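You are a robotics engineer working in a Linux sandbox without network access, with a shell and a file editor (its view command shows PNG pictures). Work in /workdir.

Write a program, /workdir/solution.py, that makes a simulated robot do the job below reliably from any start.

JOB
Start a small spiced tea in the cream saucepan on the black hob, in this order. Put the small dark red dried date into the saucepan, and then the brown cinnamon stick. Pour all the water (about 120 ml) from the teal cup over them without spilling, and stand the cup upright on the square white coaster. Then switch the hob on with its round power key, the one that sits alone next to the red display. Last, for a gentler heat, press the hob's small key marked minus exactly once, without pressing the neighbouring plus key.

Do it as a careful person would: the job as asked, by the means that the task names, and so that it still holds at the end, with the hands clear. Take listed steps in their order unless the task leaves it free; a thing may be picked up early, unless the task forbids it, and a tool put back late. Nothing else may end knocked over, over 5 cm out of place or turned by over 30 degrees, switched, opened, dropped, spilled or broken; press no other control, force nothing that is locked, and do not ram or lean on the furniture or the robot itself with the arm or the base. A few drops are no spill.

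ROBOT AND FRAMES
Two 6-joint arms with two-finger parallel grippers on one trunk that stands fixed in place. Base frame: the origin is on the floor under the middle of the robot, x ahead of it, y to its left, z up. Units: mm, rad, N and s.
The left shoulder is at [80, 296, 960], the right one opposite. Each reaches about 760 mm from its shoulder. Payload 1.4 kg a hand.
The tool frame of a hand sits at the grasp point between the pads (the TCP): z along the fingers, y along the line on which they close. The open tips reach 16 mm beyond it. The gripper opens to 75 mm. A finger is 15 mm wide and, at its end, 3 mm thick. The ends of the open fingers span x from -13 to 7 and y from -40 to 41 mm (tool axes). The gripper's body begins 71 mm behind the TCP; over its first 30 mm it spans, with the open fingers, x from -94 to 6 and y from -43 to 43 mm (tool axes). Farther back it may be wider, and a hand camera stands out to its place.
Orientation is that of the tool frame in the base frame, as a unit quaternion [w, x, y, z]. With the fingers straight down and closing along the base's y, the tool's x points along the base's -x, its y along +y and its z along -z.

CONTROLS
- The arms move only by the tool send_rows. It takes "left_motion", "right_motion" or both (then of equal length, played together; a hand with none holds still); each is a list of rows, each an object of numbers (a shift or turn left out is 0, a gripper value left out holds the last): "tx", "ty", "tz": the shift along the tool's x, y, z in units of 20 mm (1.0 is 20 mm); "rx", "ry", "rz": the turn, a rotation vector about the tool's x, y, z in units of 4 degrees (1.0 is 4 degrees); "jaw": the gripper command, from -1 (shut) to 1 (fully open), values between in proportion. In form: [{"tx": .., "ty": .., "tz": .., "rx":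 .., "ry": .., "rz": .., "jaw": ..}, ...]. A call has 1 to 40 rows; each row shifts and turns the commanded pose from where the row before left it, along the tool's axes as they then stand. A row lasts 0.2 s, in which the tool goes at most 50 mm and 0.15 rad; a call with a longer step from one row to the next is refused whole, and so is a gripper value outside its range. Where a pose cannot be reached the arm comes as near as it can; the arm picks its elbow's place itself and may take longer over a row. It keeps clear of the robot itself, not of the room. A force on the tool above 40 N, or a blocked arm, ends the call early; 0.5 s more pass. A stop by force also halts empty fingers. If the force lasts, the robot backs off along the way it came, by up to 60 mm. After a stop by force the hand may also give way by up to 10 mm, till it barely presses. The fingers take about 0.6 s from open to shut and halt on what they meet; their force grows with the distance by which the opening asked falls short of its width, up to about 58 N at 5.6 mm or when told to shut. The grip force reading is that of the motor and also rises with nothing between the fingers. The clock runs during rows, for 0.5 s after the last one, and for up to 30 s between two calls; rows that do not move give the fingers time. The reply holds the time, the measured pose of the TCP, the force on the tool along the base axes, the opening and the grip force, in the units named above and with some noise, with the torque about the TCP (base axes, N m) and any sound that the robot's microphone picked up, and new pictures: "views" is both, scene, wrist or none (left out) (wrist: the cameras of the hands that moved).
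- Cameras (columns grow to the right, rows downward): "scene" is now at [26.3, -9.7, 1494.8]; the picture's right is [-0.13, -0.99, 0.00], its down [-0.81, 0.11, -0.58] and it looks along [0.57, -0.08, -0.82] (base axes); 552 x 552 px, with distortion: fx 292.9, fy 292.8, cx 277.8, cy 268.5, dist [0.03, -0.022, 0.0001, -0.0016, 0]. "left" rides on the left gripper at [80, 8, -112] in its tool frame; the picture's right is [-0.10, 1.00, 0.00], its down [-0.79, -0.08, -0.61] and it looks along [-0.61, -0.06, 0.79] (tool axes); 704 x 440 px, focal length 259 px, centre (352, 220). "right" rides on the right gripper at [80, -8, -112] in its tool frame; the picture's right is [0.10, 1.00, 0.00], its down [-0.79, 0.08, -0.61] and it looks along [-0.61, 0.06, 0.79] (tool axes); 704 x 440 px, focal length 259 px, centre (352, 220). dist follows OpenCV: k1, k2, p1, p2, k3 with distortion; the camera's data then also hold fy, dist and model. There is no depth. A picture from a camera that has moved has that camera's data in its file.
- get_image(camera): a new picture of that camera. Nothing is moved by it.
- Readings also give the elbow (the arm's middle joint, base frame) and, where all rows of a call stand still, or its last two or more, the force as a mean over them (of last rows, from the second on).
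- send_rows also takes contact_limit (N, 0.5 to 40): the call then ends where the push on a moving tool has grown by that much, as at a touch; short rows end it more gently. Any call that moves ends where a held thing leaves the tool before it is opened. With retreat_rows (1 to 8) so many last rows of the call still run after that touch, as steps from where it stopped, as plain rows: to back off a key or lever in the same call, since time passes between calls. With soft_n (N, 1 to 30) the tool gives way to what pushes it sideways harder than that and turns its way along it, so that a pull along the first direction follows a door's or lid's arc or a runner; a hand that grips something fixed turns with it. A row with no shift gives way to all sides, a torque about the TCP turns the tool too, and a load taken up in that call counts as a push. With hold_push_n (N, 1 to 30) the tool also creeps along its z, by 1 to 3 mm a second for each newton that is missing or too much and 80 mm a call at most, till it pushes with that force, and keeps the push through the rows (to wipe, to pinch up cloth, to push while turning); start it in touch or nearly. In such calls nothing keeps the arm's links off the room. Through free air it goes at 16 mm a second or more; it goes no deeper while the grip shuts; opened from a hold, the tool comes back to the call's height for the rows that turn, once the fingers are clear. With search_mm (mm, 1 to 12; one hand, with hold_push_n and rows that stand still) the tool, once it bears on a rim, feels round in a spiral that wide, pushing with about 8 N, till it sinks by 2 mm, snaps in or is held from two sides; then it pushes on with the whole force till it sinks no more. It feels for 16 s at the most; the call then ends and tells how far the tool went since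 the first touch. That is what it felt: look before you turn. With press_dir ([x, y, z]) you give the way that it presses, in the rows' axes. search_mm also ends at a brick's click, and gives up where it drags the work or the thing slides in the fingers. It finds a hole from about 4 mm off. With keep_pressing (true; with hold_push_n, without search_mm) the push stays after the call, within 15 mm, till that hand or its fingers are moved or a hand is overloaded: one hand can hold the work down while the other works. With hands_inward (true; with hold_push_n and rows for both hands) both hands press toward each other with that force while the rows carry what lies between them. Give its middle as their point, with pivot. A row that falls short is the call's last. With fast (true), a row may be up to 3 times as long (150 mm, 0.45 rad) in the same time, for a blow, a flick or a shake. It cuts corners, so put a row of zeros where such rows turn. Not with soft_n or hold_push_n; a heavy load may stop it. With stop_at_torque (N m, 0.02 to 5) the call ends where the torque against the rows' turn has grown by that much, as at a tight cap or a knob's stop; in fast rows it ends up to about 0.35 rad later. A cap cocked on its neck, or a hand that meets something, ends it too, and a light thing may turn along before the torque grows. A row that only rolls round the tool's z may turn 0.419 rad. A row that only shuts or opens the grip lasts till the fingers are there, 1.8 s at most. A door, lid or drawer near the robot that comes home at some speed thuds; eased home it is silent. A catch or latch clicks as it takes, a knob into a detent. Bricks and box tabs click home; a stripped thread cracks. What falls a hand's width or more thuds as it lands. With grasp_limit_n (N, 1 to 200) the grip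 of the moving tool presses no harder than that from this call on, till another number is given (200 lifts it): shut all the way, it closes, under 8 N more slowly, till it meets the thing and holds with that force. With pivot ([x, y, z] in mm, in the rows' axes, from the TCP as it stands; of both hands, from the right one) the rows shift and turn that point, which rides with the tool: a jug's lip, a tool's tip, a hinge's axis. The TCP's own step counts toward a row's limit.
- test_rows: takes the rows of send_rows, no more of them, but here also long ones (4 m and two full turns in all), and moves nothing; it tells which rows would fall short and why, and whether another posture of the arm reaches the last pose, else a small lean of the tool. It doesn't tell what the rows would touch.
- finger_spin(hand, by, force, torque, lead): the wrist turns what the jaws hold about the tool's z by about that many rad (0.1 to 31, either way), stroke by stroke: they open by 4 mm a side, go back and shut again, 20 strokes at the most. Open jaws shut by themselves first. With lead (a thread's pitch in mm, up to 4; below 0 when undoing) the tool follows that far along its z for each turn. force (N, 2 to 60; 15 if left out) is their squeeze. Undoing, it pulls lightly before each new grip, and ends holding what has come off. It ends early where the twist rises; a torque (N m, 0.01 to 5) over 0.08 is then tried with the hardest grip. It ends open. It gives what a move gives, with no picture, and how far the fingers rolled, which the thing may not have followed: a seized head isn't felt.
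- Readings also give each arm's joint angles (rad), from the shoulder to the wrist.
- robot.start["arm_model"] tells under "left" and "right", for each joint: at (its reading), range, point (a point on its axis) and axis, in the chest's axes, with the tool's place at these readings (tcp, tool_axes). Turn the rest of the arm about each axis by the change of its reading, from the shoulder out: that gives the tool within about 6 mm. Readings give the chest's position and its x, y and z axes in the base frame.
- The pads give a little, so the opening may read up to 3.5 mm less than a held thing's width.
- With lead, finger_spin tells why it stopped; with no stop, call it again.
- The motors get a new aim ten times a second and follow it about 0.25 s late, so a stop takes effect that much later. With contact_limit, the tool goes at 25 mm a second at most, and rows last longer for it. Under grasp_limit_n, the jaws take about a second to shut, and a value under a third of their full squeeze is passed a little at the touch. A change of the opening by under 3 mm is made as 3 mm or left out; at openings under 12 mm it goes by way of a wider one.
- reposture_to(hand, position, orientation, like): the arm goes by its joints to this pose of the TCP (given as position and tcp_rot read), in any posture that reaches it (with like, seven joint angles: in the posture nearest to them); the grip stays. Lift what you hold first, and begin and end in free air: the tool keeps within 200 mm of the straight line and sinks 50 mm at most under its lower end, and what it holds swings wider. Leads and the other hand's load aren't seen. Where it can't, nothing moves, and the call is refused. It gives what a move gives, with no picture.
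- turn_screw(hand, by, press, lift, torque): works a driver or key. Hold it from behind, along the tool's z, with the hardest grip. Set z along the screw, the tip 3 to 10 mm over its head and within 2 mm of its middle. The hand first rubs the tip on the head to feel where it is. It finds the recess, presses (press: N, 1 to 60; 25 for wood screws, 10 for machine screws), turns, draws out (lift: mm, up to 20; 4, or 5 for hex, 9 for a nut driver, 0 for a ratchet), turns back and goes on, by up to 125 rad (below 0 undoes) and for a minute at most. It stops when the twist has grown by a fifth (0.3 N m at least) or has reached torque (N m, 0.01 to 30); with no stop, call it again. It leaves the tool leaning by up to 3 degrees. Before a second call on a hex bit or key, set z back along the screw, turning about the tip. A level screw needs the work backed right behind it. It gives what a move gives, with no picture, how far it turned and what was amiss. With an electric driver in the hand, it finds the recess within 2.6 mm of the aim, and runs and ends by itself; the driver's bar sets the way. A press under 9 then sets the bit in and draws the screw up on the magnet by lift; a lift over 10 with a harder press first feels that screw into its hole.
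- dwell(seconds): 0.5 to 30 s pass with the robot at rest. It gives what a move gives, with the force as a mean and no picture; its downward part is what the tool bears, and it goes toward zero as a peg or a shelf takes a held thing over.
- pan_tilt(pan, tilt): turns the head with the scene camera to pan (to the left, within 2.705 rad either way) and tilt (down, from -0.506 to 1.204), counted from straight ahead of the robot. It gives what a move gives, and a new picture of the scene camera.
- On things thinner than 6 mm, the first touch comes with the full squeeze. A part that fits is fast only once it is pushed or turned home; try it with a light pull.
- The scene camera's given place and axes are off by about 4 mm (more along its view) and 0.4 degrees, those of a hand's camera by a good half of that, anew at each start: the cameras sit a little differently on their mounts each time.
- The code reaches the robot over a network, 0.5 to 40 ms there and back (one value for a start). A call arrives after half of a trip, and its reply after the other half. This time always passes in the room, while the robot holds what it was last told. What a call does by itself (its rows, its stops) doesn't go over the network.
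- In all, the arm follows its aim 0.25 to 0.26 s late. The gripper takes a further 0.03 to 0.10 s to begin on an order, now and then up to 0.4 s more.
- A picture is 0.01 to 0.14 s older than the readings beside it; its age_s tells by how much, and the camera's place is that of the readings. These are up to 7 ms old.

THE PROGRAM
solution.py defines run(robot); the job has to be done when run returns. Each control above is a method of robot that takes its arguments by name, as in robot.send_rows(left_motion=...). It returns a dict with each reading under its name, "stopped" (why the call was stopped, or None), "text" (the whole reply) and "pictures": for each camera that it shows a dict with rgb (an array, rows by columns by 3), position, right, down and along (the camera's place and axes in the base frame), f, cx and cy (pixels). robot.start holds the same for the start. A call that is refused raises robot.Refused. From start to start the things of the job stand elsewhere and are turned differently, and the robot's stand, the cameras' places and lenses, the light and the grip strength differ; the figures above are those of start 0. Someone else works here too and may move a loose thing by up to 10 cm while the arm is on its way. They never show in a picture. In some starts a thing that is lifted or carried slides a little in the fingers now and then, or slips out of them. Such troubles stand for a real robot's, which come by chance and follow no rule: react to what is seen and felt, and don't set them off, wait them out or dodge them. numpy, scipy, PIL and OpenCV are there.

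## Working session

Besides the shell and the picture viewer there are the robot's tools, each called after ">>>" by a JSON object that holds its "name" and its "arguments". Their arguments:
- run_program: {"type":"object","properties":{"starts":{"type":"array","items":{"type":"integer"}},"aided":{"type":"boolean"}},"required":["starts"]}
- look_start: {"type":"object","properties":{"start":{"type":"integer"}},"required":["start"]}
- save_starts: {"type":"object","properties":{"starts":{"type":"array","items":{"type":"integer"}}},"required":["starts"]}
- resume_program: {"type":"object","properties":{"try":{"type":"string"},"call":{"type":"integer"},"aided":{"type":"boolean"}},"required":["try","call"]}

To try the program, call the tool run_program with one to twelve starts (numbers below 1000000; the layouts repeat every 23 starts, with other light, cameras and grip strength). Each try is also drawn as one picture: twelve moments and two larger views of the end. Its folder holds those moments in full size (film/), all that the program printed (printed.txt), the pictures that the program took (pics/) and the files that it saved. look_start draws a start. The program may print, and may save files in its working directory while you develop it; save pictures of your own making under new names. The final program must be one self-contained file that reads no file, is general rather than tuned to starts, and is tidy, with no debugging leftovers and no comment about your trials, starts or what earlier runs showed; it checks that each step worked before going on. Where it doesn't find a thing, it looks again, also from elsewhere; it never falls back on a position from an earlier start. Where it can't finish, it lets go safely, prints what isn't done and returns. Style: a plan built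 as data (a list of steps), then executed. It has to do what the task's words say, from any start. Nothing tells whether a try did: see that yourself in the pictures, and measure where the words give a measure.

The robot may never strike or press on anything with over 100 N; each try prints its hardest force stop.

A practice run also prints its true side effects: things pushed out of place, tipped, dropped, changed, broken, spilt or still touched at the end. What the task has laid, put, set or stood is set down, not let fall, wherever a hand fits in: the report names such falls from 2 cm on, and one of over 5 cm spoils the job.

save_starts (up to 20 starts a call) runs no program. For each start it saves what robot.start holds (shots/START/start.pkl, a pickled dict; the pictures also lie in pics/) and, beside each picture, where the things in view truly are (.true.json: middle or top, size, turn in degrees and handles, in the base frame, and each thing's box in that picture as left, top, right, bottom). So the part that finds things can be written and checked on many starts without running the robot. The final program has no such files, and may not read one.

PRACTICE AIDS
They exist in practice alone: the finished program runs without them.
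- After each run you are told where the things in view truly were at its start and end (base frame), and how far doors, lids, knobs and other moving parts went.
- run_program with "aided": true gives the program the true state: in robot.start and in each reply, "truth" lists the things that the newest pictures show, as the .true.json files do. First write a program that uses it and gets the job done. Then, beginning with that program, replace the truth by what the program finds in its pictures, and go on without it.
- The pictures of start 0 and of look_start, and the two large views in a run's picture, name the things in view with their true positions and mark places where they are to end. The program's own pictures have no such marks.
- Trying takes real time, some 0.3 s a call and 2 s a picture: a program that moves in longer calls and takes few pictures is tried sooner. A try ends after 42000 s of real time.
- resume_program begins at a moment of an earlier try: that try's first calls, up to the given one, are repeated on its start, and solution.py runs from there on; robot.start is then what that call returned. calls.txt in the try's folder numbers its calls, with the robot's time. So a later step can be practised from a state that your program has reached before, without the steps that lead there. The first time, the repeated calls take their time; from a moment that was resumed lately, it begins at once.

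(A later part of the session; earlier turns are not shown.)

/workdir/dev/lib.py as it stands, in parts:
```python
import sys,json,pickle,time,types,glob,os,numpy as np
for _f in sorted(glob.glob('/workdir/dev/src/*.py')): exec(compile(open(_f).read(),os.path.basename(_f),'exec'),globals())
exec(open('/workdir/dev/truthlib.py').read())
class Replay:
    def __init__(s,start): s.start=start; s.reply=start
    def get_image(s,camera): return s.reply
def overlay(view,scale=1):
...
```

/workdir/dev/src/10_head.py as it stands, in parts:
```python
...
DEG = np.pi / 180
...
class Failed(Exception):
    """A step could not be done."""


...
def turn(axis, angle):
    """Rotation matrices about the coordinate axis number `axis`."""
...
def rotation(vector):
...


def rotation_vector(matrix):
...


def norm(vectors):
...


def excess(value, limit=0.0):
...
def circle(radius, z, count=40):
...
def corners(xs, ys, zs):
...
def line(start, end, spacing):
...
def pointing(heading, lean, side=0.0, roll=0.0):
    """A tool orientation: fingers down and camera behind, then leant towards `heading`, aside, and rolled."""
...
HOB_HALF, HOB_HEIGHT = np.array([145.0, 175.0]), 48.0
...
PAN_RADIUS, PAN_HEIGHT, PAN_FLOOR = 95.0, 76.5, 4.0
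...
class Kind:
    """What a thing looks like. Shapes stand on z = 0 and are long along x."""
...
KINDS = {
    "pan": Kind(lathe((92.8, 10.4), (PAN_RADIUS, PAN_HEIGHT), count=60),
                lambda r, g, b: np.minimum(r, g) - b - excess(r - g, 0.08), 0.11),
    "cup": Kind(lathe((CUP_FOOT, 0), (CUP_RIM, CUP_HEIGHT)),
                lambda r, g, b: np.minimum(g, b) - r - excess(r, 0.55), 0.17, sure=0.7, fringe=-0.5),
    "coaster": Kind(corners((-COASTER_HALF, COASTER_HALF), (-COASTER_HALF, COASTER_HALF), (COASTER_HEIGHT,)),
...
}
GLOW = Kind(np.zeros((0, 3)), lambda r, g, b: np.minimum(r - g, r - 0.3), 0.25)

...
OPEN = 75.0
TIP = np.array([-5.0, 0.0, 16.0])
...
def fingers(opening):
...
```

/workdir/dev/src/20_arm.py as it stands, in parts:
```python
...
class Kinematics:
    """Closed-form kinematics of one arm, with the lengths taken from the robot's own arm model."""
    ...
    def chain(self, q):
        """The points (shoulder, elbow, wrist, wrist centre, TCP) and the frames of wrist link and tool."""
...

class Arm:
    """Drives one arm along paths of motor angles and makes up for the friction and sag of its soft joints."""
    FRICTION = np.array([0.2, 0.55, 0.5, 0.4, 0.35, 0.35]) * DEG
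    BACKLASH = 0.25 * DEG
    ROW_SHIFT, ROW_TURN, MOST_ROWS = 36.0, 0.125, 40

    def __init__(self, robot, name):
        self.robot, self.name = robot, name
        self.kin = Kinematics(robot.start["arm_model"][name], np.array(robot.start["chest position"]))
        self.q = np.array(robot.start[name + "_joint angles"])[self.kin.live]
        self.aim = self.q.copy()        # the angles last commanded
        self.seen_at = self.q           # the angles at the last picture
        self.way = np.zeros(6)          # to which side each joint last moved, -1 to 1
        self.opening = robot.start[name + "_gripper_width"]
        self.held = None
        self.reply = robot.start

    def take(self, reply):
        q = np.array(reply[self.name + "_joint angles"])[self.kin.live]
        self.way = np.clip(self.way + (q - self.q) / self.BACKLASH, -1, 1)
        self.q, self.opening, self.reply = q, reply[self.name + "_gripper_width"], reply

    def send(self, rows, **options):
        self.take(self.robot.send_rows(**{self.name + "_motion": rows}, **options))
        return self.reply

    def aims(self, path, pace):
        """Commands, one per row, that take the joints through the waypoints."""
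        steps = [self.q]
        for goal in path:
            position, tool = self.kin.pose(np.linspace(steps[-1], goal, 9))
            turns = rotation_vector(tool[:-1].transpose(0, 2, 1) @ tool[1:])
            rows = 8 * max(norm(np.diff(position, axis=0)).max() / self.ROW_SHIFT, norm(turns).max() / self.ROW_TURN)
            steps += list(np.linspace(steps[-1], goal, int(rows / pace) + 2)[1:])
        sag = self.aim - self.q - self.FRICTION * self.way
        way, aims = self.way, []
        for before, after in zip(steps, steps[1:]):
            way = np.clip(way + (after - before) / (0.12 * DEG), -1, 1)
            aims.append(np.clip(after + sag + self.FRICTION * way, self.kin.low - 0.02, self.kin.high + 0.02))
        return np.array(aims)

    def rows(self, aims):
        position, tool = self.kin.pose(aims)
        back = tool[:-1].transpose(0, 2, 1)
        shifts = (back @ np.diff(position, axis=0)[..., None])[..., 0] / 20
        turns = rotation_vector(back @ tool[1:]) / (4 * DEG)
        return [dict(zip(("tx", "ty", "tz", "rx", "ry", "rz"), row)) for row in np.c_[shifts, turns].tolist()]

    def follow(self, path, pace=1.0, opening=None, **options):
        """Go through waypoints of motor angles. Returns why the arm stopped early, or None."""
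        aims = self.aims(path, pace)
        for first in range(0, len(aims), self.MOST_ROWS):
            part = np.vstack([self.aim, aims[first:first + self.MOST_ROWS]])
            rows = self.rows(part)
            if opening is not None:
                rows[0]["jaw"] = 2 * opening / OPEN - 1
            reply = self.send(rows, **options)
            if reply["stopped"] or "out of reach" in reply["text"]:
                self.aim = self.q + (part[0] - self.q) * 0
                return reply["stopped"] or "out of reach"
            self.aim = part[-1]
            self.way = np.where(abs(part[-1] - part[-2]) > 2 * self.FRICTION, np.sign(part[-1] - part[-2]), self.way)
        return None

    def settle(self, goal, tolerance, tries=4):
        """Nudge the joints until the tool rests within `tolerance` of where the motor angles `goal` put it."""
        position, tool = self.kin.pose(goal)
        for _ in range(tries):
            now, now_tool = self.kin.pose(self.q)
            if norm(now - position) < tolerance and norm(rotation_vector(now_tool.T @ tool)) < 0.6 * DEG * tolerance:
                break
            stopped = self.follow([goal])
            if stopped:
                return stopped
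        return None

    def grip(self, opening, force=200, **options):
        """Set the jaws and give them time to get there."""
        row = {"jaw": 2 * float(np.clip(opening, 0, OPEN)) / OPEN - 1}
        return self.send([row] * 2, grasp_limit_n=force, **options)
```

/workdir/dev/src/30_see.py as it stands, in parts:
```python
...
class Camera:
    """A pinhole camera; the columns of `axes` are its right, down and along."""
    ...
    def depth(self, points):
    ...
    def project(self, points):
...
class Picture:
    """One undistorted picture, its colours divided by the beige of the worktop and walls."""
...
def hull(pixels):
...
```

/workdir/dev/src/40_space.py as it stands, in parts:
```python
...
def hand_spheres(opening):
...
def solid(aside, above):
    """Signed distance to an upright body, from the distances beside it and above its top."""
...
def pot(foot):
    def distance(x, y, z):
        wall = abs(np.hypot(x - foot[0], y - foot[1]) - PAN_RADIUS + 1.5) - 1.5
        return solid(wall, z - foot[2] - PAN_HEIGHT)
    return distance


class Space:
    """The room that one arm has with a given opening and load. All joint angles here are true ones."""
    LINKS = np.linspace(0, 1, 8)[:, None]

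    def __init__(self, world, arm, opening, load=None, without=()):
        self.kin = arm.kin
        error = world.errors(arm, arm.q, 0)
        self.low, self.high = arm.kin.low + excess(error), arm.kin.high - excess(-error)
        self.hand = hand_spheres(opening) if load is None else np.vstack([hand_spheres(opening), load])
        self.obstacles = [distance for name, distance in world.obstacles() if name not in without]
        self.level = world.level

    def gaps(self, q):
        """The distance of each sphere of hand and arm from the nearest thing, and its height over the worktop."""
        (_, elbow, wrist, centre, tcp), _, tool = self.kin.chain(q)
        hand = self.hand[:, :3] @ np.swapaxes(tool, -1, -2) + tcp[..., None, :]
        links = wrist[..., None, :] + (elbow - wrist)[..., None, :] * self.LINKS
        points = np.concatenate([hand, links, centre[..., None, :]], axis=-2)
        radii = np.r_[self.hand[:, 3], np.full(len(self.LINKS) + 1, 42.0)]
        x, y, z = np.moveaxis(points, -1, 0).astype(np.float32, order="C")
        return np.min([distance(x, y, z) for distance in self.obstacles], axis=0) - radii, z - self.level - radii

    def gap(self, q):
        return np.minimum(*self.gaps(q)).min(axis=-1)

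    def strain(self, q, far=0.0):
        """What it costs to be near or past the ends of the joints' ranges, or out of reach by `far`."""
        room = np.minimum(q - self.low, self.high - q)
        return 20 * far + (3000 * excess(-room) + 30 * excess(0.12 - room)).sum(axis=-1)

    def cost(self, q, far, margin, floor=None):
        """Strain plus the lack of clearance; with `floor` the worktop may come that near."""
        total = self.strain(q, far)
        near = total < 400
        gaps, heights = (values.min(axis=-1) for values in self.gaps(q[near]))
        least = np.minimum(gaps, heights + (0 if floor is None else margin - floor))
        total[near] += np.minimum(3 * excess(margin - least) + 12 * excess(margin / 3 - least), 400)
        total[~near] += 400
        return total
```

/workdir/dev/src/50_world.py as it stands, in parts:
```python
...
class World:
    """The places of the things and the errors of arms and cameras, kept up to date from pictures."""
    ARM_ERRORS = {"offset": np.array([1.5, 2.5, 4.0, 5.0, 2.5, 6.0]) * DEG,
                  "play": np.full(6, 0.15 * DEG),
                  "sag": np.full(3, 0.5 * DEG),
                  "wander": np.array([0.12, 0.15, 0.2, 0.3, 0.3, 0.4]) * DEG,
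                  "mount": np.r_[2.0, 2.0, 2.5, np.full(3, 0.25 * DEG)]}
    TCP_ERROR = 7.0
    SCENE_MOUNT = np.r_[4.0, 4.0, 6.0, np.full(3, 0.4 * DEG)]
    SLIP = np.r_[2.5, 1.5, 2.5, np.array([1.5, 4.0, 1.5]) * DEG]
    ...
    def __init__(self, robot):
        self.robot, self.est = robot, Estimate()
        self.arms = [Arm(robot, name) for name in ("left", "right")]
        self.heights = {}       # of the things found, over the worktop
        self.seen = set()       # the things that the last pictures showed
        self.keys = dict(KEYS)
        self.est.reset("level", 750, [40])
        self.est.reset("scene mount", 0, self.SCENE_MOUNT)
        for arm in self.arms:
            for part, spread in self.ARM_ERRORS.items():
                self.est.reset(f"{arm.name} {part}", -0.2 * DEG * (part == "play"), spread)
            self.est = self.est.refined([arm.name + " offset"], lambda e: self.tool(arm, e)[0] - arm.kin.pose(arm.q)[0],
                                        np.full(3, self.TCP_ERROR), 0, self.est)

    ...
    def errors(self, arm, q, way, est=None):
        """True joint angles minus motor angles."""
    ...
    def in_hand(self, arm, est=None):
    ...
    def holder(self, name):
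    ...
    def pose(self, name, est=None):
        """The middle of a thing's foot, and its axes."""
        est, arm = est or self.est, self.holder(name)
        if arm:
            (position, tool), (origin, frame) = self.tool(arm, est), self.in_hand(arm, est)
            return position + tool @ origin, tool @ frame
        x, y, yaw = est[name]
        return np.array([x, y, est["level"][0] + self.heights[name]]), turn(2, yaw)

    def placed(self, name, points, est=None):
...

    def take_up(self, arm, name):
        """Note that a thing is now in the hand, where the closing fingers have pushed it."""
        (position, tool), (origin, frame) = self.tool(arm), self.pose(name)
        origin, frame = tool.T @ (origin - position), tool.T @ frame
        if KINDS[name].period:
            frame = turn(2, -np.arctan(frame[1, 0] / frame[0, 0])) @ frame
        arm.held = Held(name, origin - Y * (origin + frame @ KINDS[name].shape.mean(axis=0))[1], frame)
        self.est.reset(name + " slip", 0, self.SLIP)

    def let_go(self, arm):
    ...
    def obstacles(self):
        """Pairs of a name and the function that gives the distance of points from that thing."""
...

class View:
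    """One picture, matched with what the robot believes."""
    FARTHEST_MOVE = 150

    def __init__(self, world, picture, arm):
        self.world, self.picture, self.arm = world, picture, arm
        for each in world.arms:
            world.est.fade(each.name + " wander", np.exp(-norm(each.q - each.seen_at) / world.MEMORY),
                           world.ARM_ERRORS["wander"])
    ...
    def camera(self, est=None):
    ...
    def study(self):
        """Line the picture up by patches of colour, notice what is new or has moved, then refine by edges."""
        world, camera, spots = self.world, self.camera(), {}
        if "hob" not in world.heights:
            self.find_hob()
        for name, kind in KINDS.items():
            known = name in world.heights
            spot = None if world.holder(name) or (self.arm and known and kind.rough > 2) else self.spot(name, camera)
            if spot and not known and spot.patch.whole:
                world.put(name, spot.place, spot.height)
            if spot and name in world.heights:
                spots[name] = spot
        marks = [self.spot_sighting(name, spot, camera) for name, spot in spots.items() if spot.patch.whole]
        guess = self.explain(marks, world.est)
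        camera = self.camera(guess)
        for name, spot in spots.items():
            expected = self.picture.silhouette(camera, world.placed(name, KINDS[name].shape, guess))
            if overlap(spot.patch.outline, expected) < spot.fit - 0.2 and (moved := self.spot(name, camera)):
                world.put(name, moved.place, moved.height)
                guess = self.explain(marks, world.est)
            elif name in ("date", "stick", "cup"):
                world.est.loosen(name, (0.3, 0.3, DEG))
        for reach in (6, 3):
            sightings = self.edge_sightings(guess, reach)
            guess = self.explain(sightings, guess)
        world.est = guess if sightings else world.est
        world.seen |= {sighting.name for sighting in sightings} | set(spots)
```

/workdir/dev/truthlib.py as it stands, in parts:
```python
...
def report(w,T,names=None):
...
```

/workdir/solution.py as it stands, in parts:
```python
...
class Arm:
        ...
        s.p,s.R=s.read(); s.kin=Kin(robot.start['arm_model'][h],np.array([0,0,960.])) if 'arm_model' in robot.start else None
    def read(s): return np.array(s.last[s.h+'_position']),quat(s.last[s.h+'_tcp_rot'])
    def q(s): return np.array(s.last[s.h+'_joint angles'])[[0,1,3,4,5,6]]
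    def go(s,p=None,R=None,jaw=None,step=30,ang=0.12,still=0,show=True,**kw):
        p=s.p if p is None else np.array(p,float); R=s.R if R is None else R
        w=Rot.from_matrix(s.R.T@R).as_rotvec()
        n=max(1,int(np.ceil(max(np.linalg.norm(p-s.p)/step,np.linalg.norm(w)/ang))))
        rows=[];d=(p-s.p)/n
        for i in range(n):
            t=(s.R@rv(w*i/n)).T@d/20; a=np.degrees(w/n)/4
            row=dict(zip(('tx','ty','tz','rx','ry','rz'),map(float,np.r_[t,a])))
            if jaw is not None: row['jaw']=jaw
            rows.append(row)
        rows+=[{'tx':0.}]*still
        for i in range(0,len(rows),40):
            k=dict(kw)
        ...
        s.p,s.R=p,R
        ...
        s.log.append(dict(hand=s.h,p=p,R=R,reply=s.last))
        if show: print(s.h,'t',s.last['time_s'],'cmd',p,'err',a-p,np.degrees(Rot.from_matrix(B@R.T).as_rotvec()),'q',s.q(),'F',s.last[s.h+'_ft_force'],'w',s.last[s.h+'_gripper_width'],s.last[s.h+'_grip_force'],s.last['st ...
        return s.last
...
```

```bash
cd /workdir; python3 - <<'E'
p='dev/src/20_arm.py'; s=open(p).read()
a=s.index('class Arm:')
s=s[:a]+'''class Arm:
    """Drives one arm along paths of motor angles and makes up for the friction and sag of its soft joints."""
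    FRICTION = np.array([0.2, 0.55, 0.5, 0.4, 0.35, 0.35]) * DEG
    BACKLASH = 0.25 * DEG
    ROW_SHIFT, ROW_TURN, MOST_ROWS = 36.0, 0.125, 39

    def __init__(self, robot, name):
        self.robot, self.name = robot, name
        self.kin = Kinematics(robot.start["arm_model"][name], np.array(robot.start["chest position"]))
        self.q = np.array(robot.start[name + "_joint angles"])[self.kin.live]
        self.aim = self.q               # the angles last commanded
        self.seen_at = self.q           # the angles at the last picture
        self.way = np.zeros(6)          # to which side each joint last moved, -1 to 1
        self.sag = np.zeros(6)          # what the command has to lead by in free air, friction apart
        self.held = None
        self.take(robot.start)
        (position, tool), lens = self.kin.pose(self.q), Picture(robot.start["pictures"][name]).stated
        self.lens = Camera(tool.T @ (lens.position - position), tool.T @ lens.axes, lens.focal, lens.centre)

    def take(self, reply):
        q = np.array(reply[self.name + "_joint angles"])[self.kin.live]
        self.way = np.clip(self.way + (q - self.q) / self.BACKLASH, -1, 1)
        self.q, self.opening, self.reply = q, reply[self.name + "_gripper_width"], reply

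    def send(self, rows, **options):
        self.take(self.robot.send_rows(**{self.name + "_motion": rows}, **options))
        return self.reply["stopped"] or ("out of reach" in self.reply["text"] and "out of reach")

    def aims(self, path, pace):
        """Commands, one per row, that take the joints through the waypoints."""
        steps = [self.aim - self.sag - self.FRICTION * self.way]
        for goal in path:
            position, tool = self.kin.pose(np.linspace(steps[-1], goal, 9))
            turns = rotation_vector(tool[:-1].transpose(0, 2, 1) @ tool[1:])
            rows = 8 * max(norm(np.diff(position, axis=0)).max() / self.ROW_SHIFT, norm(turns).max() / self.ROW_TURN)
            steps += list(np.linspace(steps[-1], goal, int(rows / pace) + 2)[1:])
        way, aims = self.way, []
        for before, after in zip([self.q] + steps[1:], steps[1:]):
            way = np.clip(way + (after - before) / (0.12 * DEG), -1, 1)
            aims.append(np.clip(after + self.sag + self.FRICTION * way, self.kin.low - 0.02, self.kin.high + 0.02))
        return np.array(aims)

    def rows(self, aims):
        """The rows that take the command from each of these motor angles to the next."""
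        position, tool = self.kin.pose(aims)
        back = tool[:-1].transpose(0, 2, 1)
        shifts = (back @ np.diff(position, axis=0)[..., None])[..., 0] / 20
        turns = rotation_vector(back @ tool[1:]) / (4 * DEG)
        rows = []
        for row in np.c_[shifts, turns]:
            parts = int(max(norm(row[:3]) / 2.45, norm(row[3:]) / 2.1)) + 1
            rows += [dict(zip(("tx", "ty", "tz", "rx", "ry", "rz"), (row / parts).tolist()))] * parts
        return rows

    def follow(self, path, pace=1.0, touching=False, **options):
        """Go through waypoints of motor angles. Returns why the arm stopped early, if it did."""
        aims = self.aims(path, pace)
        rows = self.rows(np.vstack([self.aim, aims]))
        for first in range(0, len(rows), self.MOST_ROWS):
            stopped = self.send(rows[first:first + self.MOST_ROWS] + [{"tx": 0.0}], **options)
            if stopped:
                self.aim = self.q + self.sag
                return stopped
        self.aim = aims[-1]
        if not touching:
            self.sag = self.aim - self.q - self.FRICTION * self.way
        return None

    def grip(self, opening, force=200):
        """Set the jaws and give them time to get there."""
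        return self.send([{"jaw": 2 * float(np.clip(opening, 0, OPEN)) / OPEN - 1}] * 2, grasp_limit_n=force)

'''
open(p,'w').write(s)
p='dev/src/10_head.py'; s=open(p).read()
s=s.replace('''    """A step could not be done."""
''','''    """A step cannot be done."""


class Again(Exception):
    """Something went amiss that another attempt may put right."""
''')
open(p,'w').write(s)
p='dev/src/40_space.py'; s=open(p).read()
s=s.replace('''        wall = abs(np.hypot(x - foot[0], y - foot[1]) - PAN_RADIUS + 1.5) - 1.5
        return solid(wall, z - foot[2] - PAN_HEIGHT)
''','''        aside = np.hypot(x - foot[0], y - foot[1]) - PAN_RADIUS
        return np.minimum(solid(abs(aside + 1.5) - 1.5, z - foot[2] - PAN_HEIGHT), solid(aside, z - foot[2] - PAN_FLOOR))
''')
a=s.index('class Space:')
s=s[:a]+'''class Space:
    """The room that one arm has with a given opening and load. All joint angles here are true ones."""
    LINKS = np.linspace(0, 1, 8)[:, None]

    def __init__(self, world, arm, opening=None, load=None, without=()):
        self.kin, self.level = arm.kin, world.level
        error = world.errors(arm, arm.q, 0)
        self.low, self.high = arm.kin.low + excess(error), arm.kin.high - excess(-error)
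        self.obstacles = [distance for name, distance in world.obstacles() if name not in without]
        self.hand = hand_spheres(arm.opening if opening is None else opening)
        if arm.held and load is None:
            load = arm.held.name, *world.in_hand(arm), 0.0
        if load:
            name, origin, frame, slack = load
            points = KINDS[name].shape[::max(len(KINDS[name].shape) // 26, 1)] @ frame.T + origin
            self.hand = np.vstack([self.hand, np.c_[points, np.full(len(points), -slack)]])

    def gaps(self, q):
        """How near hand and arm come to the things, and how near to the worktop."""
        (_, elbow, wrist, centre, tcp), _, tool = self.kin.chain(q)
        hand = self.hand[:, :3] @ np.swapaxes(tool, -1, -2) + tcp[..., None, :]
        links = wrist[..., None, :] + (elbow - wrist)[..., None, :] * self.LINKS
        points = np.concatenate([hand, links, centre[..., None, :]], axis=-2)
        radii = np.r_[self.hand[:, 3], np.full(len(self.LINKS) + 1, 42.0)]
        x, y, z = np.moveaxis(points, -1, 0).astype(np.float32, order="C")
        nearest = np.min([distance(x, y, z) for distance in self.obstacles], axis=0)
        own = np.hypot(x - self.kin.base[0], y - self.kin.base[1])[..., :len(self.hand)].min(axis=-1) - 90
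        return np.minimum((nearest - radii).min(axis=-1), own), (z - self.level - radii).min(axis=-1)

    def strain(self, q, far=0.0):
        """What it costs to be near or past the ends of the joints' ranges, or out of reach by `far`."""
        room = np.minimum(q - self.low, self.high - q)
        return 20 * far + (3000 * excess(-room) + 30 * excess(0.12 - room)).sum(axis=-1)

    def cost(self, q, far, margin, floor=None):
        """Strain, plus the lack of `margin` from the things and of `floor` (else `margin`) from the worktop."""
        total = self.strain(q, far)
        near = total < 400
        gap, height = self.gaps(q[near])
        lack = excess(np.maximum(margin - gap, (margin if floor is None else floor) - height))
        total[near] += np.minimum(3 * lack + 12 * excess(lack, 0.6 * margin), 400)
        total[~near] += 400
        return total

    def pose_cost(self, position, tool, margin, floor=None):
        return self.cost(*self.kin.joints(position, tool), margin, floor)

    def route(self, start, goal, margin, extra=None):
        """Waypoints from start to goal that keep the margin, or near the ends the gap that the ends have."""
        ends = np.array([start, goal])
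        end_gaps, end_places = np.minimum(*self.gaps(ends)), self.kin.pose(ends)[0]

        def measure(vias, steps):
            nodes = np.concatenate([np.broadcast_to(start, (len(vias), 1, 6)), vias.reshape(len(vias), -1, 6),
                                    np.broadcast_to(goal, (len(vias), 1, 6))], axis=1)
            legs, parts = np.diff(nodes, axis=1), (np.arange(steps) + 0.5) / steps
            q = (nodes[:, :-1, None] + legs[:, :, None] * parts[:, None]).reshape(len(vias), -1, 6)
            away = norm(self.kin.pose(q)[0][:, :, None] - end_places)
            wanted = np.minimum((end_gaps - 2 + 0.25 * away).min(axis=2), margin)
            lack = excess(wanted - np.minimum(*self.gaps(q))) + (extra(q) if extra else 0)
            return lack.max(axis=1), lack.mean(axis=1) + 2 * norm(legs * (2, 2, 1.5, 1, 1, 0.6)).sum(axis=1)

        best, least = np.zeros(0), measure(np.zeros((1, 0)), 60)[0][0]
        for count in (1, 2):
            if least > 1:
                low = np.tile(np.maximum(ends.min(axis=0) - 0.7, self.low + 0.03), count)
                high = np.tile(np.minimum(ends.max(axis=0) + 0.7, self.high - 0.03), count)
                vias, _ = search(lambda v: sum(measure(v, 24 // (count + 1))), low, high, 10 + 6 * count, 50)
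                lack = measure(vias[None], 40)[0][0]
                best, least = (vias, lack) if lack < least else (best, least)
        if least > 0.6 * margin:
            raise Again("no free way was found")
        return [*best.reshape(-1, 6), goal]
'''
open(p,'w').write(s)
E
cat > dev/src/60_hand.py <<'E'
# ---------------------------------------------------------------- moving and looking with one hand

class Hand:
    """Moves one arm in true joint angles and poses, as the world's estimate has them."""
    REST = np.array([-1.2, -0.35, 1.65, 1.2, np.pi / 2, 0.0])
    TALLEST = 270   # over the worktop: no thing on it is taken to reach so high

    def __init__(self, world, arm):
        self.world, self.arm, self.kin = world, arm, arm.kin
        self.calibrated = self.resting = False

    @property
    def q(self):
        return self.world.joints(self.arm)

    @property
    def pose(self):
        return self.world.tool(self.arm)

    def space(self, **options):
        return Space(self.world, self.arm, **options)

    def joints(self, position, tool):
        return self.kin.joints(position, tool)[0]

    def go(self, path, pace=1.0, within=None, **options):
        """Follow waypoints; with `within`, nudge on till the tool is that near the last one."""
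        arm, self.resting = self.arm, False
        for _ in range(4):
            way = np.clip(arm.way + (path[-1] - [self.q, *path][-2]) / arm.BACKLASH, -1, 1)
            stopped = arm.follow([q - self.world.errors(arm, q, way) for q in path], pace, **options)
            self.check_hold()
            if stopped:
                raise Again(f"the {arm.name} arm was stopped: {stopped}")
            (position, tool), (wanted, wanted_tool) = self.pose, self.kin.pose(path[-1])
            if within is None or max(norm(position - wanted), 80 * norm(rotation_vector(tool.T @ wanted_tool))) < within:
                break
            path = path[-1:]

    def glide(self, position, tool, pace=1.0, **options):
        """Take the tool to a pose in a straight line."""
        start, start_tool = self.pose
        swivel, parts = rotation_vector(start_tool.T @ tool), int(norm(position - start) / 35) + 1
        path = [self.joints(start + (position - start) * t, start_tool @ rotation(swivel * t))
                for t in np.arange(1, parts + 1) / parts]
        self.go(path, pace, **options)

    def rise(self, height, pace=1.0):
        """Go up, keeping the tool's turn if the arm can, else by the shoulder alone."""
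        position, tool = self.pose
        if self.space().strain(*self.kin.joints(position + height * Z, tool)) < 10:
            self.glide(position + height * Z, tool, pace)
        else:
            self.go([raised(self.q, height / norm((position - self.kin.base)[:2]))], pace)

    def travel(self, goal, margin=35, extra=None, **options):
        self.go(self.space().route(self.q, goal, margin, extra), **options)

    def check_hold(self):
        """Notice when what the hand held is no longer between the fingers."""
        arm = self.arm
        if arm.held and arm.opening < 0.5 * WIDTHS[arm.held.name]:
            name = arm.held.name
            self.world.let_go(arm)
            self.world.forget(name)
            raise Again(f"the {name} slipped out of the fingers")

    def rest(self):
        """Fold the arm up and aside, out of the head's view."""
        if not self.resting:
            self.travel(self.REST, 45)
            self.resting = True

    def unfold_blind(self):
        """Go to rest before anything has been seen: straight up, and then round above everything."""
        self.rise(150)
        self.go([np.r_[self.q[0], self.REST[1:]], self.REST])
        self.resting = True

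    def look(self):
        return self.world.look(self.arm)

    def look_at(self, target, distance, roll=None, floor=60, avoid=None):
        """Go where the camera has a clear, steep view of the target, and look."""
        space, lens, now = self.space(), self.arm.lens, self.q
        along = np.arange(25.0, 300, 9)[:, None]

        def cost(q):
            position, tool = self.kin.pose(q)
            ray = position + tool @ lens.position - target
            length, pixel = norm(ray), lens.project(np.einsum("nji,nj->ni", tool, target - position))
            sight = target + along * (ray / length[:, None])[:, None]
            clear = np.min([gap(*sight.transpose(2, 0, 1)) for gap in space.obstacles], axis=(0, 2))
            total = space.cost(q, 0, 50, floor) + 0.1 * abs(length - distance) + 3 * excess(14 - clear)
            total += 0.1 * norm((pixel - lens.centre * (1, 0.5)) * (0.6, 1.5)) + 40 * excess(0.9 - ray[:, 2] / length)
            if avoid is not None:
                total += 0.3 * excess(120 - norm(ray + target - avoid))
            return total + 1.5 * norm(q - now) + (0 if roll is None else 25 * abs(q[:, 5] - roll))

        self.travel(search(cost, space.low, space.high, 30)[0], 45)
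        return self.look()

    def calibrate(self):
        """Learn the arm's errors from two high views of what the head has seen."""
        if not self.calibrated:
            for roll in (0.7, -0.7):
                self.look_at(self.world.middle(), 400, roll, self.TALLEST)
            self.calibrated = True


def raised(q, angle):
    """The same posture with the shoulder turned up."""
    return q - np.array([0, angle, 0, 0, 0, 0])

E
python3 - <<'E'
p='/workdir/dev/src/50_world.py'; s=open(p).read()
s=s.replace('''    def take_up(self''','''    def forget(self, name):
        self.heights.pop(name, None)

    def middle(self):
        """The middle of the job's things that have been found."""
        places = [self.pose(name)[0] for name in JOB_THINGS if name in self.heights]
        if not places:
            raise Failed("none of the things is to be seen")
        return np.mean(places, axis=0)

    def take_up(self''')
open(p,'w').write(s)
p='/workdir/dev/src/10_head.py'; s=open(p).read()
s=s.replace("GLOW = Kind(",'''JOB_THINGS = ("hob", "pan", "date", "stick", "cup", "coaster")
WIDTHS = {"date": 21.0, "stick": 12.0, "cup": 62.0}     # where they are taken
GLOW = Kind(''')
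open(p,'w').write(s)
E
cat > dev/src/70_job.py <<'E'
# ---------------------------------------------------------------- the job

class Job:
    """The skills that the plan's steps are made of."""
    SQUEEZE = {"date": 6.0, "stick": 9.0, "cup": 20.0}
    FEASIBLE = 60   # the highest cost of a pose that is still used

    def __init__(self, robot):
        self.robot, self.world = robot, World(robot)
        self.hands = [Hand(self.world, arm) for arm in self.world.arms]

    def use(self, *points):
        """The hand that is best placed for these points, made ready; the other one rests."""
        hand = min(self.hands, key=lambda h: max(norm((point - h.kin.base)[:2]) for point in points))
        for other in self.hands:
            if other is not hand:
                other.rest()
        hand.calibrate()
        return hand

    def holding(self, name):
        return next((hand for hand in self.hands if hand.arm is self.world.holder(name)), None)

    # ------------------------------------------------------------ finding

    def turn_head(self, point):
        head = np.array(self.robot.start["pictures"]["scene"]["position"])
        self.robot.pan_tilt(pan=float(np.arctan2(point[1], point[0])),
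                            tilt=float(np.clip(np.arctan2(head[2] - point[2], norm(point[:2])), 0.5, 1.2)))

    def survey(self):
        for hand in self.hands:
            if not hand.resting:
                hand.unfold_blind()
        self.world.look(None)
        self.find(*JOB_THINGS)
        self.turn_head(self.world.middle())
        self.world.look(None)

    def find(self, *names):
        """Look for those of the things whose places are not known, with the head and then with a hand."""
        world = self.world

        def missing():
            return [name for name in names if name not in world.heights]

        if missing():
            for hand in self.hands:
                hand.rest()
            for bearing in (0.0, -0.5, 0.5):
                if missing():
                    self.turn_head(turn(2, bearing) @ (500, 0, world.level))
                    world.look(None)
        for shift in [np.zeros(3), *circle(130, 0, 5)]:
            if missing():
                target = world.middle() + shift
                self.use(target).look_at(target, 380, floor=Hand.TALLEST)
        if missing():
            raise Failed("not found: " + ", ".join(missing()))

    def watch(self, hand, name):
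        """Look at a thing that the hand has come to. Returns whether it is still about where it was."""
        world = self.world
        origin, frame = world.pose(name)
        hand.look()
        if name not in world.seen:
            world.look(None)
        if name not in world.seen:
            hand.look_at(origin, 280)
            if name not in world.seen:
                world.forget(name)
                raise Again(f"the {name} is no longer where it was")
            return False
        now, now_frame = world.pose(name)
        return norm(now - origin) < 15 and (not KINDS[name].period or abs(frame[:, 0] @ now_frame[:, 0]) > 0.93)

    def close_in(self, hand, name, plan, distances, without=()):
        """Come up to a pose by stages, looking at each one; plan anew whenever the thing has been moved.

        `plan()` gives a function of the distance still to go that returns joint angles for the newest estimate.
        """
        for _ in range(5):
            stage = plan()
            hand.travel(stage(distances[0]))
            if not self.watch(hand, name):
                continue
            for distance in distances[1:]:
                hand.go([stage(distance)], 0.6, within=3)
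                if not self.watch(hand, name):
                    break
            else:
                return stage
        raise Again(f"the {name} does not stay in its place")

    def feasible(self, found, what):
        parameters, cost = found
        if cost > self.FEASIBLE:
            raise Again(f"there is no room to {what}")
        return parameters

    def close_on(self, hand, name):
        """Shut the fingers on a thing and check that they have it."""
        hand.arm.grip(0, self.SQUEEZE[name])
        if not -5 < hand.arm.opening - WIDTHS[name] < 10:
            hand.arm.grip(hand.arm.opening + 25)
            raise Again(f"the fingers missed the {name}")
        self.world.take_up(hand.arm, name)

    # ------------------------------------------------------------ date and cinnamon

    def pinch_pose(self, name, heading, lean, side):
        """The tool's pose with the thing between the fingertips and the lower tip just over what it lies on."""
        origin, frame = self.world.pose(name)
        tool = pointing(np.arctan2(frame[1, 0], frame[0, 0]) + heading, lean, side)
        lowest = (np.vstack(fingers(WIDTHS[name] + 10)) @ tool[..., 2, :, None]).min(axis=(-2, -1))
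        position = origin - tool @ (TIP - 5 * Z)
        position[..., 2] = origin[2] + 1 - lowest
        return position, tool

    def pick(self, name):
        world = self.world
        hand = self.use(world.pose(name)[0], world.pose("pan")[0])
        opening = WIDTHS[name] + 26
        hand.arm.grip(opening)

        def plan():
            space = hand.space(opening=opening, without=(name, "hob") if world.heights[name] > 10 else (name,))

            def cost(x):
                position, tool = self.pinch_pose(name, *x.T)
                askew = abs(np.sin(x[:, 0])) * (120 if name == "stick" else 50)
                return (space.pose_cost(position, tool, 14, 0) + space.pose_cost(position + 90 * Z, tool, 25) + askew
                        + 8 * abs(x[:, 1] - (0.45 if name == "stick" else 0.2)) + 100 * abs(x[:, 2]))

            choice = self.feasible(search(cost, (-1.6, -0.8, -0.1), (4.7, 0.8, 0.1)), f"take the {name}")

            def stage(height):
                position, tool = self.pinch_pose(name, *choice)
                return hand.joints(position + height * Z, tool)
            return stage

        stage = self.close_in(hand, name, plan, (90, 25))
        hand.go([stage(8)], 0.4, within=2)
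        hand.go([stage(-1)], 0.3, touching=True)
        self.close_on(hand, name)
        hand.rise(70, 0.6)
        hand.look()
        return hand

    def lower_into_pan(self, hand, name):
        """Bring the held thing down to the pan's floor, with the rim between the hand's body and its camera."""
        world = self.world

        def plan():
            origin, frame = world.in_hand(hand.arm)
            centre = origin + frame @ KINDS[name].shape.mean(axis=0)
            space = hand.space(opening=WIDTHS[name] + 14, load=(name, origin, frame, 6.0))
            away = world.pose("pan")[0] - hand.kin.base

            def joints(x):
                tool = pointing(np.arctan2(away[1], away[0]) + x[..., 3], x[..., 4], x[..., 5], x[..., 6])
                return hand.kin.joints(world.pose("pan")[0] + x[..., :3] - tool @ centre, tool)

            def cost(x):
                q, far = joints(x)
                return (space.cost(q, far, 9) + sum(space.cost(raised(q, angle), far, 9) for angle in (0.04, 0.09))
                        + 0.5 * x[:, 2] + 2 * excess(norm(x[:, :2]), 65) + 0.03 * norm(x[:, :2]))

            choice = self.feasible(search(cost, (-70, -70, 12, -0.6, 0, -0.4, -0.5), (70, 70, 48, 0.6, 1.3, 0.4, 0.5),
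                                          34), f"put the {name} into the pan")
            return lambda height: raised(joints(choice)[0], height / norm(away[:2]))

        self.close_in(hand, "pan", plan, (130,))
        stage = self.close_in(hand, "pan", plan, (80,))
        hand.go([stage(25)], 0.4, within=3)
        hand.go([stage(0)], 0.3, touching=True)
        return stage

    def in_pan(self, name):
        return self.world.heights.get(name) == HOB_HEIGHT + PAN_FLOOR

    def put_in_pan(self, name):
        world, hand = self.world, self.holding(name)
        if not hand:
            self.find("pan", name)
            if self.in_pan(name):
                return
            hand = self.pick(name)
        stage = self.lower_into_pan(hand, name)
        world.let_go(hand.arm)
        hand.arm.grip(WIDTHS[name] + 14)
        hand.go([stage(40), stage(130)], 0.6)
        hand.look_at(world.pose(name)[0] + 8 * Z, 280)
        if name not in world.seen:
            world.forget(name)
            self.find(name)
        if not self.in_pan(name):
            raise Again(f"the {name} is not in the pan")

E
cat > dev/src/90_run.py <<'E'
# ---------------------------------------------------------------- the plan

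@dataclass(frozen=True)
class Step:
    what: str
    skill: object
    arguments: tuple = ()


PLAN = [
    Step("find the things", Job.survey),
    Step("put the date into the saucepan", Job.put_in_pan, ("date",)),
    Step("put the cinnamon stick into the saucepan", Job.put_in_pan, ("stick",)),
]
ATTEMPTS = 5


def carry_out(job, step):
    for _ in range(ATTEMPTS):
        try:
            return step.skill(job, *step.arguments)
        except Again as trouble:
            print(f"{step.what}: {trouble}")
    raise Failed("it went amiss too often")


def run(robot):
    job = Job(robot)
    for number, step in enumerate(PLAN):
        try:
            carry_out(job, step)
        except (Failed, robot.Refused) as reason:
            print(f"Stopped, as {reason}. Not done: " + "; ".join(left.what for left in PLAN[number:]))
            return
    print("The tea is started.")
E
cat > dev/hooks.py <<'E'


# ================= DEV HOOKS
import time as _t, sys as _s, traceback as _tb, pickle as _pk
_T={}; _L=open('log.txt','w'); _N=[0]; _REC=[]
def log(*a): print(*a,file=_L,flush=True)
def _who(k=2):
    f=_s._getframe(k); out=[]
    while f and len(out)<4:
        if f.f_code.co_name not in('<lambda>','_send','_look','send','follow','_go','_search'): out.append(f.f_code.co_name)
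        f=f.f_back
    return '<'.join(out[:3])
def _overlay(view,scale=1):
    w=view.world; im=np.ascontiguousarray(np.clip(view.picture.image*[170,160,142],0,255).astype(np.uint8)[...,::-1]); cam=view.camera()
    e=cv2.morphologyEx(view.robot_mask,cv2.MORPH_GRADIENT,np.ones((2,2),np.uint8)); im[e>0]=(200,0,200); f=lambda p:np.round(p*8).astype(np.int32)
    for n in w.heights:
        P=w.placed(n,KINDS[n].shape if n in KINDS else corners((-145,145),(-175,175),(48,)))
        if cam.depth(P).min()>10: cv2.polylines(im,[f(hull(cam.project(P)))],True,(0,255,0) if n in w.seen else (0,0,255),1,cv2.LINE_AA,3)
    return im
_look0=World.look
def _look(w,*src):
    a=src[-1]; b=w.tool(a)[0] if a else None; t=_t.process_time()
    v=_look0(w,*src); r=w.arms[0].reply; _T.update({t['name']:t for t in r.get('truth',[])}); _N[0]+=1
    cv2.imwrite('v%02d.jpg'%_N[0],_overlay(v))
    held=''.join(' %s slip %s'%(x.held.name,np.round(w.est[x.held.name+' slip']/[1,1,1,DEG,DEG,DEG]).astype(int)) for x in w.arms if x.held)
    log('LOOK%02d'%_N[0],a.name[0] if a else 's',_who(),report(w,_T,JOB_THINGS) if _T else sorted(w.seen),('shift %s'%(w.tool(a)[0]-b).round(1)) if a else '',held)
    return v
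World.look=_look
_send0=Arm.send
def _send(a,rows,**o):
    st=_send0(a,rows,**o); r=a.reply; _T.update({t['name']:t for t in r.get('truth',[])})
    extra=[l for l in r['text'].split('\n') if 'sound' in l.lower() or 'heard' in l.lower()]
    log('  %5.1f'%r['time_s'],a.name[0],_who(),len(rows),o or '',np.round(r[a.name+'_position']).astype(int),'w%.1f g%.0f'%(a.opening,r[a.name+'_grip_force']),'F',np.round(r[a.name+'_ft_force']).astype(int),st or '',*extra)
    if st: log(r['text'][:400])
    return st
Arm.send=_send
_go0=Hand.go
def _go(h,path,*a,**k):
    _go0(h,path,*a,**k); p,R=h.pose; p1,R1=h.kin.pose(path[-1]); log('      at',p.round().astype(int),'off',(p-p1).round(1),'%.1fdeg'%np.degrees(norm(rotation_vector(R.T@R1))),'gap %.0f/%.0f'%tuple(h.space().gaps(h.q)),'q',h.q.round(2))
Hand.go=_go
_search0=search
def search(*a,**k):
    t=_t.process_time(); x,c=_search0(*a,**k); log('    search',_who(),'cost %.1f'%c,np.round(x,2) if len(x)<9 else '','%.1fs'%(_t.process_time()-t)); return x,c
_run0=run
def run(robot):
    try: _run0(robot)
    except Exception: _tb.print_exc(limit=-4)
    print('cpu %.0f s, looks %d'%(_t.process_time(),_N[0]))
E
cat > dev/build.sh <<'E'
#!/bin/sh
# build.sh [dev [extra.py]]
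cd /workdir
python3 - "$@" <<'P'
import sys,glob
s='\n\n\n'.join(open(f).read().strip('\n') for f in sorted(glob.glob('dev/src/*.py')))+'\n'
s=s.replace('\n\n\n    # ----','\n\n    # ----')
if len(sys.argv)>1:
    s+=open('dev/truthlib.py').read()+open('dev/hooks.py').read()+''.join(open(f).read() for f in sys.argv[2:])
open('solution.py','w').write(s)
P
python3 -c "import ast;ast.parse(open('solution.py').read())" && wc -l solution.py
E
chmod +x dev/build.sh; dev/build.sh dev
```

```text
1441 solution.py
```

>>> {"name": "run_program", "arguments": {"starts": [0], "aided": true}}

```text
start 0: the program ran to its end; ended at 11 s after 5 calls; force stops 0; side effects: none; picture: runs/006_start0/film.png
truly, at the start (base frame, mm): dried jujube middle [444.0, 195.0, 749.0], turned -135.0 degrees; saucepan middle [726.0, 3.0, 832.0], turned -25.0 degrees; cinnamon quill middle [430.0, 51.0, 746.0], turned -81.0 degrees; tooth mug middle [507.0, 161.0, 790.0], turned 138.0 degrees; blank coaster middle [314.0, 132.0, 742.0], turned 63.0 degrees; hob power key middle [636.0, -198.0, 788.0], slid to -0.0 (shut 0.0, open 2.0); hob minus key middle [495.0, -57.0, 788.0], slid to -0.0 (shut 0.0, open 2.0); hob plus key middle [530.0, -92.0, 788.0], slid to -0.0 (shut 0.0, open 2.0); kettle switch middle [339.0, 294.0, 778.0], turned to 0.0 degrees (shut 0.0, open 14.0); electric kettle middle [378.0, 360.0, 848.0], turned -120.0 degrees; kettle lid middle [390.0, 381.0, 944.0], turned to -0.0 degrees (shut 0.0, open 82.0); kettle base middle [392.0, 385.0, 751.0], turned -120.0 degrees; water jug middle [635.0, 298.0, 860.0], turned -45.0 degrees; chopstick middle [400.0, 209.0, 607.0], turned 45.0 degrees; chopstick middle [414.0, 194.0, 607.0], turned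 45.0 degrees; chopstick middle [428.0, 180.0, 607.0], turned 45.0 degrees
truly, at the end (base frame, mm): dried jujube middle [444.0, 195.0, 749.0], turned -135.0 degrees; saucepan middle [726.0, 3.0, 832.0], turned -25.0 degrees; cinnamon quill middle [430.0, 51.0, 746.0], turned -81.0 degrees; tooth mug middle [507.0, 161.0, 790.0], turned 138.0 degrees; blank coaster middle [314.0, 132.0, 742.0], turned 63.0 degrees; hob power key middle [636.0, -198.0, 788.0], slid to -0.0 (shut 0.0, open 2.0); hob minus key middle [495.0, -57.0, 788.0], slid to -0.0 (shut 0.0, open 2.0); hob plus key middle [530.0, -92.0, 788.0], slid to -0.0 (shut 0.0, open 2.0); kettle lid middle [390.0, 381.0, 944.0], turned to -0.0 degrees (shut 0.0, open 82.0); electric kettle middle [378.0, 360.0, 848.0], turned -120.0 degrees; kettle switch middle [339.0, 294.0, 778.0], turned to 0.0 degrees (shut 0.0, open 14.0); kettle base middle [392.0, 385.0, 751.0], turned -120.0 degrees
truly, parts that move: hob power key slides from 0 (shut) to 2 (open) mm: -0 at the start, -0 to -0 on the way, -0 at the end; hob minus key slides from 0 (shut) to 2 (open) mm: -0 at the start, -0 to -0 on the way, -0 at the end; hob plus key slides from 0 (shut) to 2 (open) mm: -0 at the start, -0 to -0 on the way, -0 at the end; kettle switch turns from 0 (shut) to 14 (open) degrees: 0 at the start, 0 to 0 on the way, 0 at the end; kettle lid turns from 0 (shut) to 82 (open) degrees: -0 at the start, -0 to -0 on the way, -0 at the end
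Traceback (most recent call last):
  File "solution.py", line 1174, in survey
    self.world.look(None)
    ~~~~~~~~~~~~~~~^^^^^^
  File "solution.py", line 1416, in _look
    v=_look0(w,*src); r=w.arms[0].reply; _T.update({t['name']:t for t in r.get('truth',[])}); _N[0]+=1
  File "solution.py", line 817, in look
    each.take(reply)
    ~~~~~~~~~^^^^^^^
  File "solution.py", line 218, in take
    q = np.array(reply[self.name + "_joint angles"])[self.kin.live]
                 ~~~~~^^^^^^^^^^^^^^^^^^^^^^^^^^^^^
KeyError: 'left_joint angles'
cpu 0 s, looks 0
```

```bash
cd /workdir; python3 - <<'E'
p='dev/src/50_world.py'; s=open(p).read()
a=s.index('    def look(self'); b=s.index('class View:')
s=s[:a]+'''    def look(self, arm=None):
        """Take a picture with an arm's camera, or else with the head's, and learn from it."""
        still = arm or self.arms[0]
        reply = self.robot.send_rows(**{still.name + "_motion": [STILL]}, views="wrist" if arm else "scene")
        for each in self.arms:
            each.take(reply)
        view = View(self, Picture(reply["pictures"][arm.name if arm else "scene"]), arm)
        view.study()
        return view


'''+s[b:]
s=s.replace("world.seen |= {","world.seen = {").replace("that the last pictures showed","that the last picture showed")
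open(p,'w').write(s)
p='dev/src/20_arm.py'; s=open(p).read()
s=s.replace('[{"tx": 0.0}]','[STILL]').replace("class Arm:",'STILL = {"tx": 0.0}\n\n\nclass Arm:')
open(p,'w').write(s)
p='dev/src/70_job.py'; s=open(p).read()
s=s.replace("look(None)","look()")
open(p,'w').write(s)
p='dev/hooks.py'; s=open(p).read()
s=s.replace("a=src[-1];","a=src[-1] if src else None;")
open(p,'w').write(s)
p='dev/lib.py'; s=open(p).read()
s=s.replace("def get_image(s,camera): return s.reply","def send_rows(s,**k): return s.reply")
open(p,'w').write(s)
E
wc -l dev/src/*; dev/build.sh dev
```

```text
  139 dev/src/10_head.py
  133 dev/src/20_arm.py
  258 dev/src/30_see.py
  135 dev/src/40_space.py
  355 dev/src/50_world.py
  114 dev/src/60_hand.py
  199 dev/src/70_job.py
   35 dev/src/90_run.py
 1368 total
1442 solution.py
```

>>> {"name": "run_program", "arguments": {"starts": [0], "aided": true}}

```text
start 0: the program ran to its end; ended at 108 s after 53 calls; force stops 0; side effects: none; picture: runs/007_start0/film.png
truly, at the start (base frame, mm): dried jujube middle [444.0, 195.0, 749.0], turned -135.0 degrees; saucepan middle [726.0, 3.0, 832.0], turned -25.0 degrees; cinnamon quill middle [430.0, 51.0, 746.0], turned -81.0 degrees; tooth mug middle [507.0, 161.0, 790.0], turned 138.0 degrees; blank coaster middle [314.0, 132.0, 742.0], turned 63.0 degrees; hob power key middle [636.0, -198.0, 788.0], slid to -0.0 (shut 0.0, open 2.0); hob minus key middle [495.0, -57.0, 788.0], slid to -0.0 (shut 0.0, open 2.0); hob plus key middle [530.0, -92.0, 788.0], slid to -0.0 (shut 0.0, open 2.0); kettle switch middle [339.0, 294.0, 778.0], turned to 0.0 degrees (shut 0.0, open 14.0); electric kettle middle [378.0, 360.0, 848.0], turned -120.0 degrees; kettle lid middle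 [390.0, 381.0, 944.0], turned to -0.0 degrees (shut 0.0, open 82.0); kettle base middle [392.0, 385.0, 751.0], turned -120.0 degrees; water jug middle [635.0, 298.0, 860.0], turned -45.0 degrees; chopstick middle [400.0, 209.0, 607.0], turned 45.0 degrees; chopstick middle [414.0, 194.0, 607.0], turned 45.0 degrees; chopstick middle [428.0, 180.0, 607.0], turned 45.0 degrees
truly, at the end (base frame, mm): dried jujube middle [693.0, 21.0, 802.0], turned -78.0 degrees; saucepan middle [726.0, 3.0, 832.0], turned -25.0 degrees; cinnamon quill middle [644.0, 28.0, 798.0], turned -116.0 degrees; tooth mug middle [507.0, 161.0, 790.0], turned 138.0 degrees; blank coaster middle [314.0, 132.0, 742.0], turned 63.0 degrees; hob power key middle [636.0, -198.0, 788.0], slid to -0.0 (shut 0.0, open 2.0); hob minus key middle [495.0, -57.0, 788.0], slid to -0.0 (shut 0.0, open 2.0); hob plus key middle [530.0, -92.0, 788.0], slid to -0.0 (shut 0.0, open 2.0); induction hob middle [665.0, -28.0, 764.0], turned -45.0 degrees; water jug middle [635.0, 298.0, 860.0], turned -45.0 degrees; induction hob cord middle [728.0, 346.0, 1014.0]; soy sauce bottle middle [863.0, 198.0, 825.0], turned -45.0 degrees; fish sauce bottle middle [912.0, 148.0, 870.0], turned -45.0 degrees; kitchen desk cutlery tray middle [467.0, 120.0, 609.0], slid to -0.0 (shut 0.0, open 257.0); kettle switch middle [339.0, 294.0, 778.0], turned to 0.0 degrees (shut 0.0, open 14.0); electric kettle middle [378.0, 360.0, 848.0], turned -120.0 degrees
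truly, parts that move: hob power key slides from 0 (shut) to 2 (open) mm: -0 at the start, -0 to -0 on the way, -0 at the end; hob minus key slides from 0 (shut) to 2 (open) mm: -0 at the start, -0 to -0 on the way, -0 at the end; hob plus key slides from 0 (shut) to 2 (open) mm: -0 at the start, -0 to -0 on the way, -0 at the end; kettle switch turns from 0 (shut) to 14 (open) degrees: 0 at the start, 0 to 0 on the way, 0 at the end; kettle lid turns from 0 (shut) to 82 (open) degrees: -0 at the start, -0 to -0 on the way, -0 at the end; kitchen desk cutlery tray slides from 0 (shut) to 257 (open) mm: -0 at the start, -0 to -0 on the way, -0 at the end
put the date into the saucepan: the date slipped out of the fingers
The tea is started.
cpu 14 s, looks 16
```

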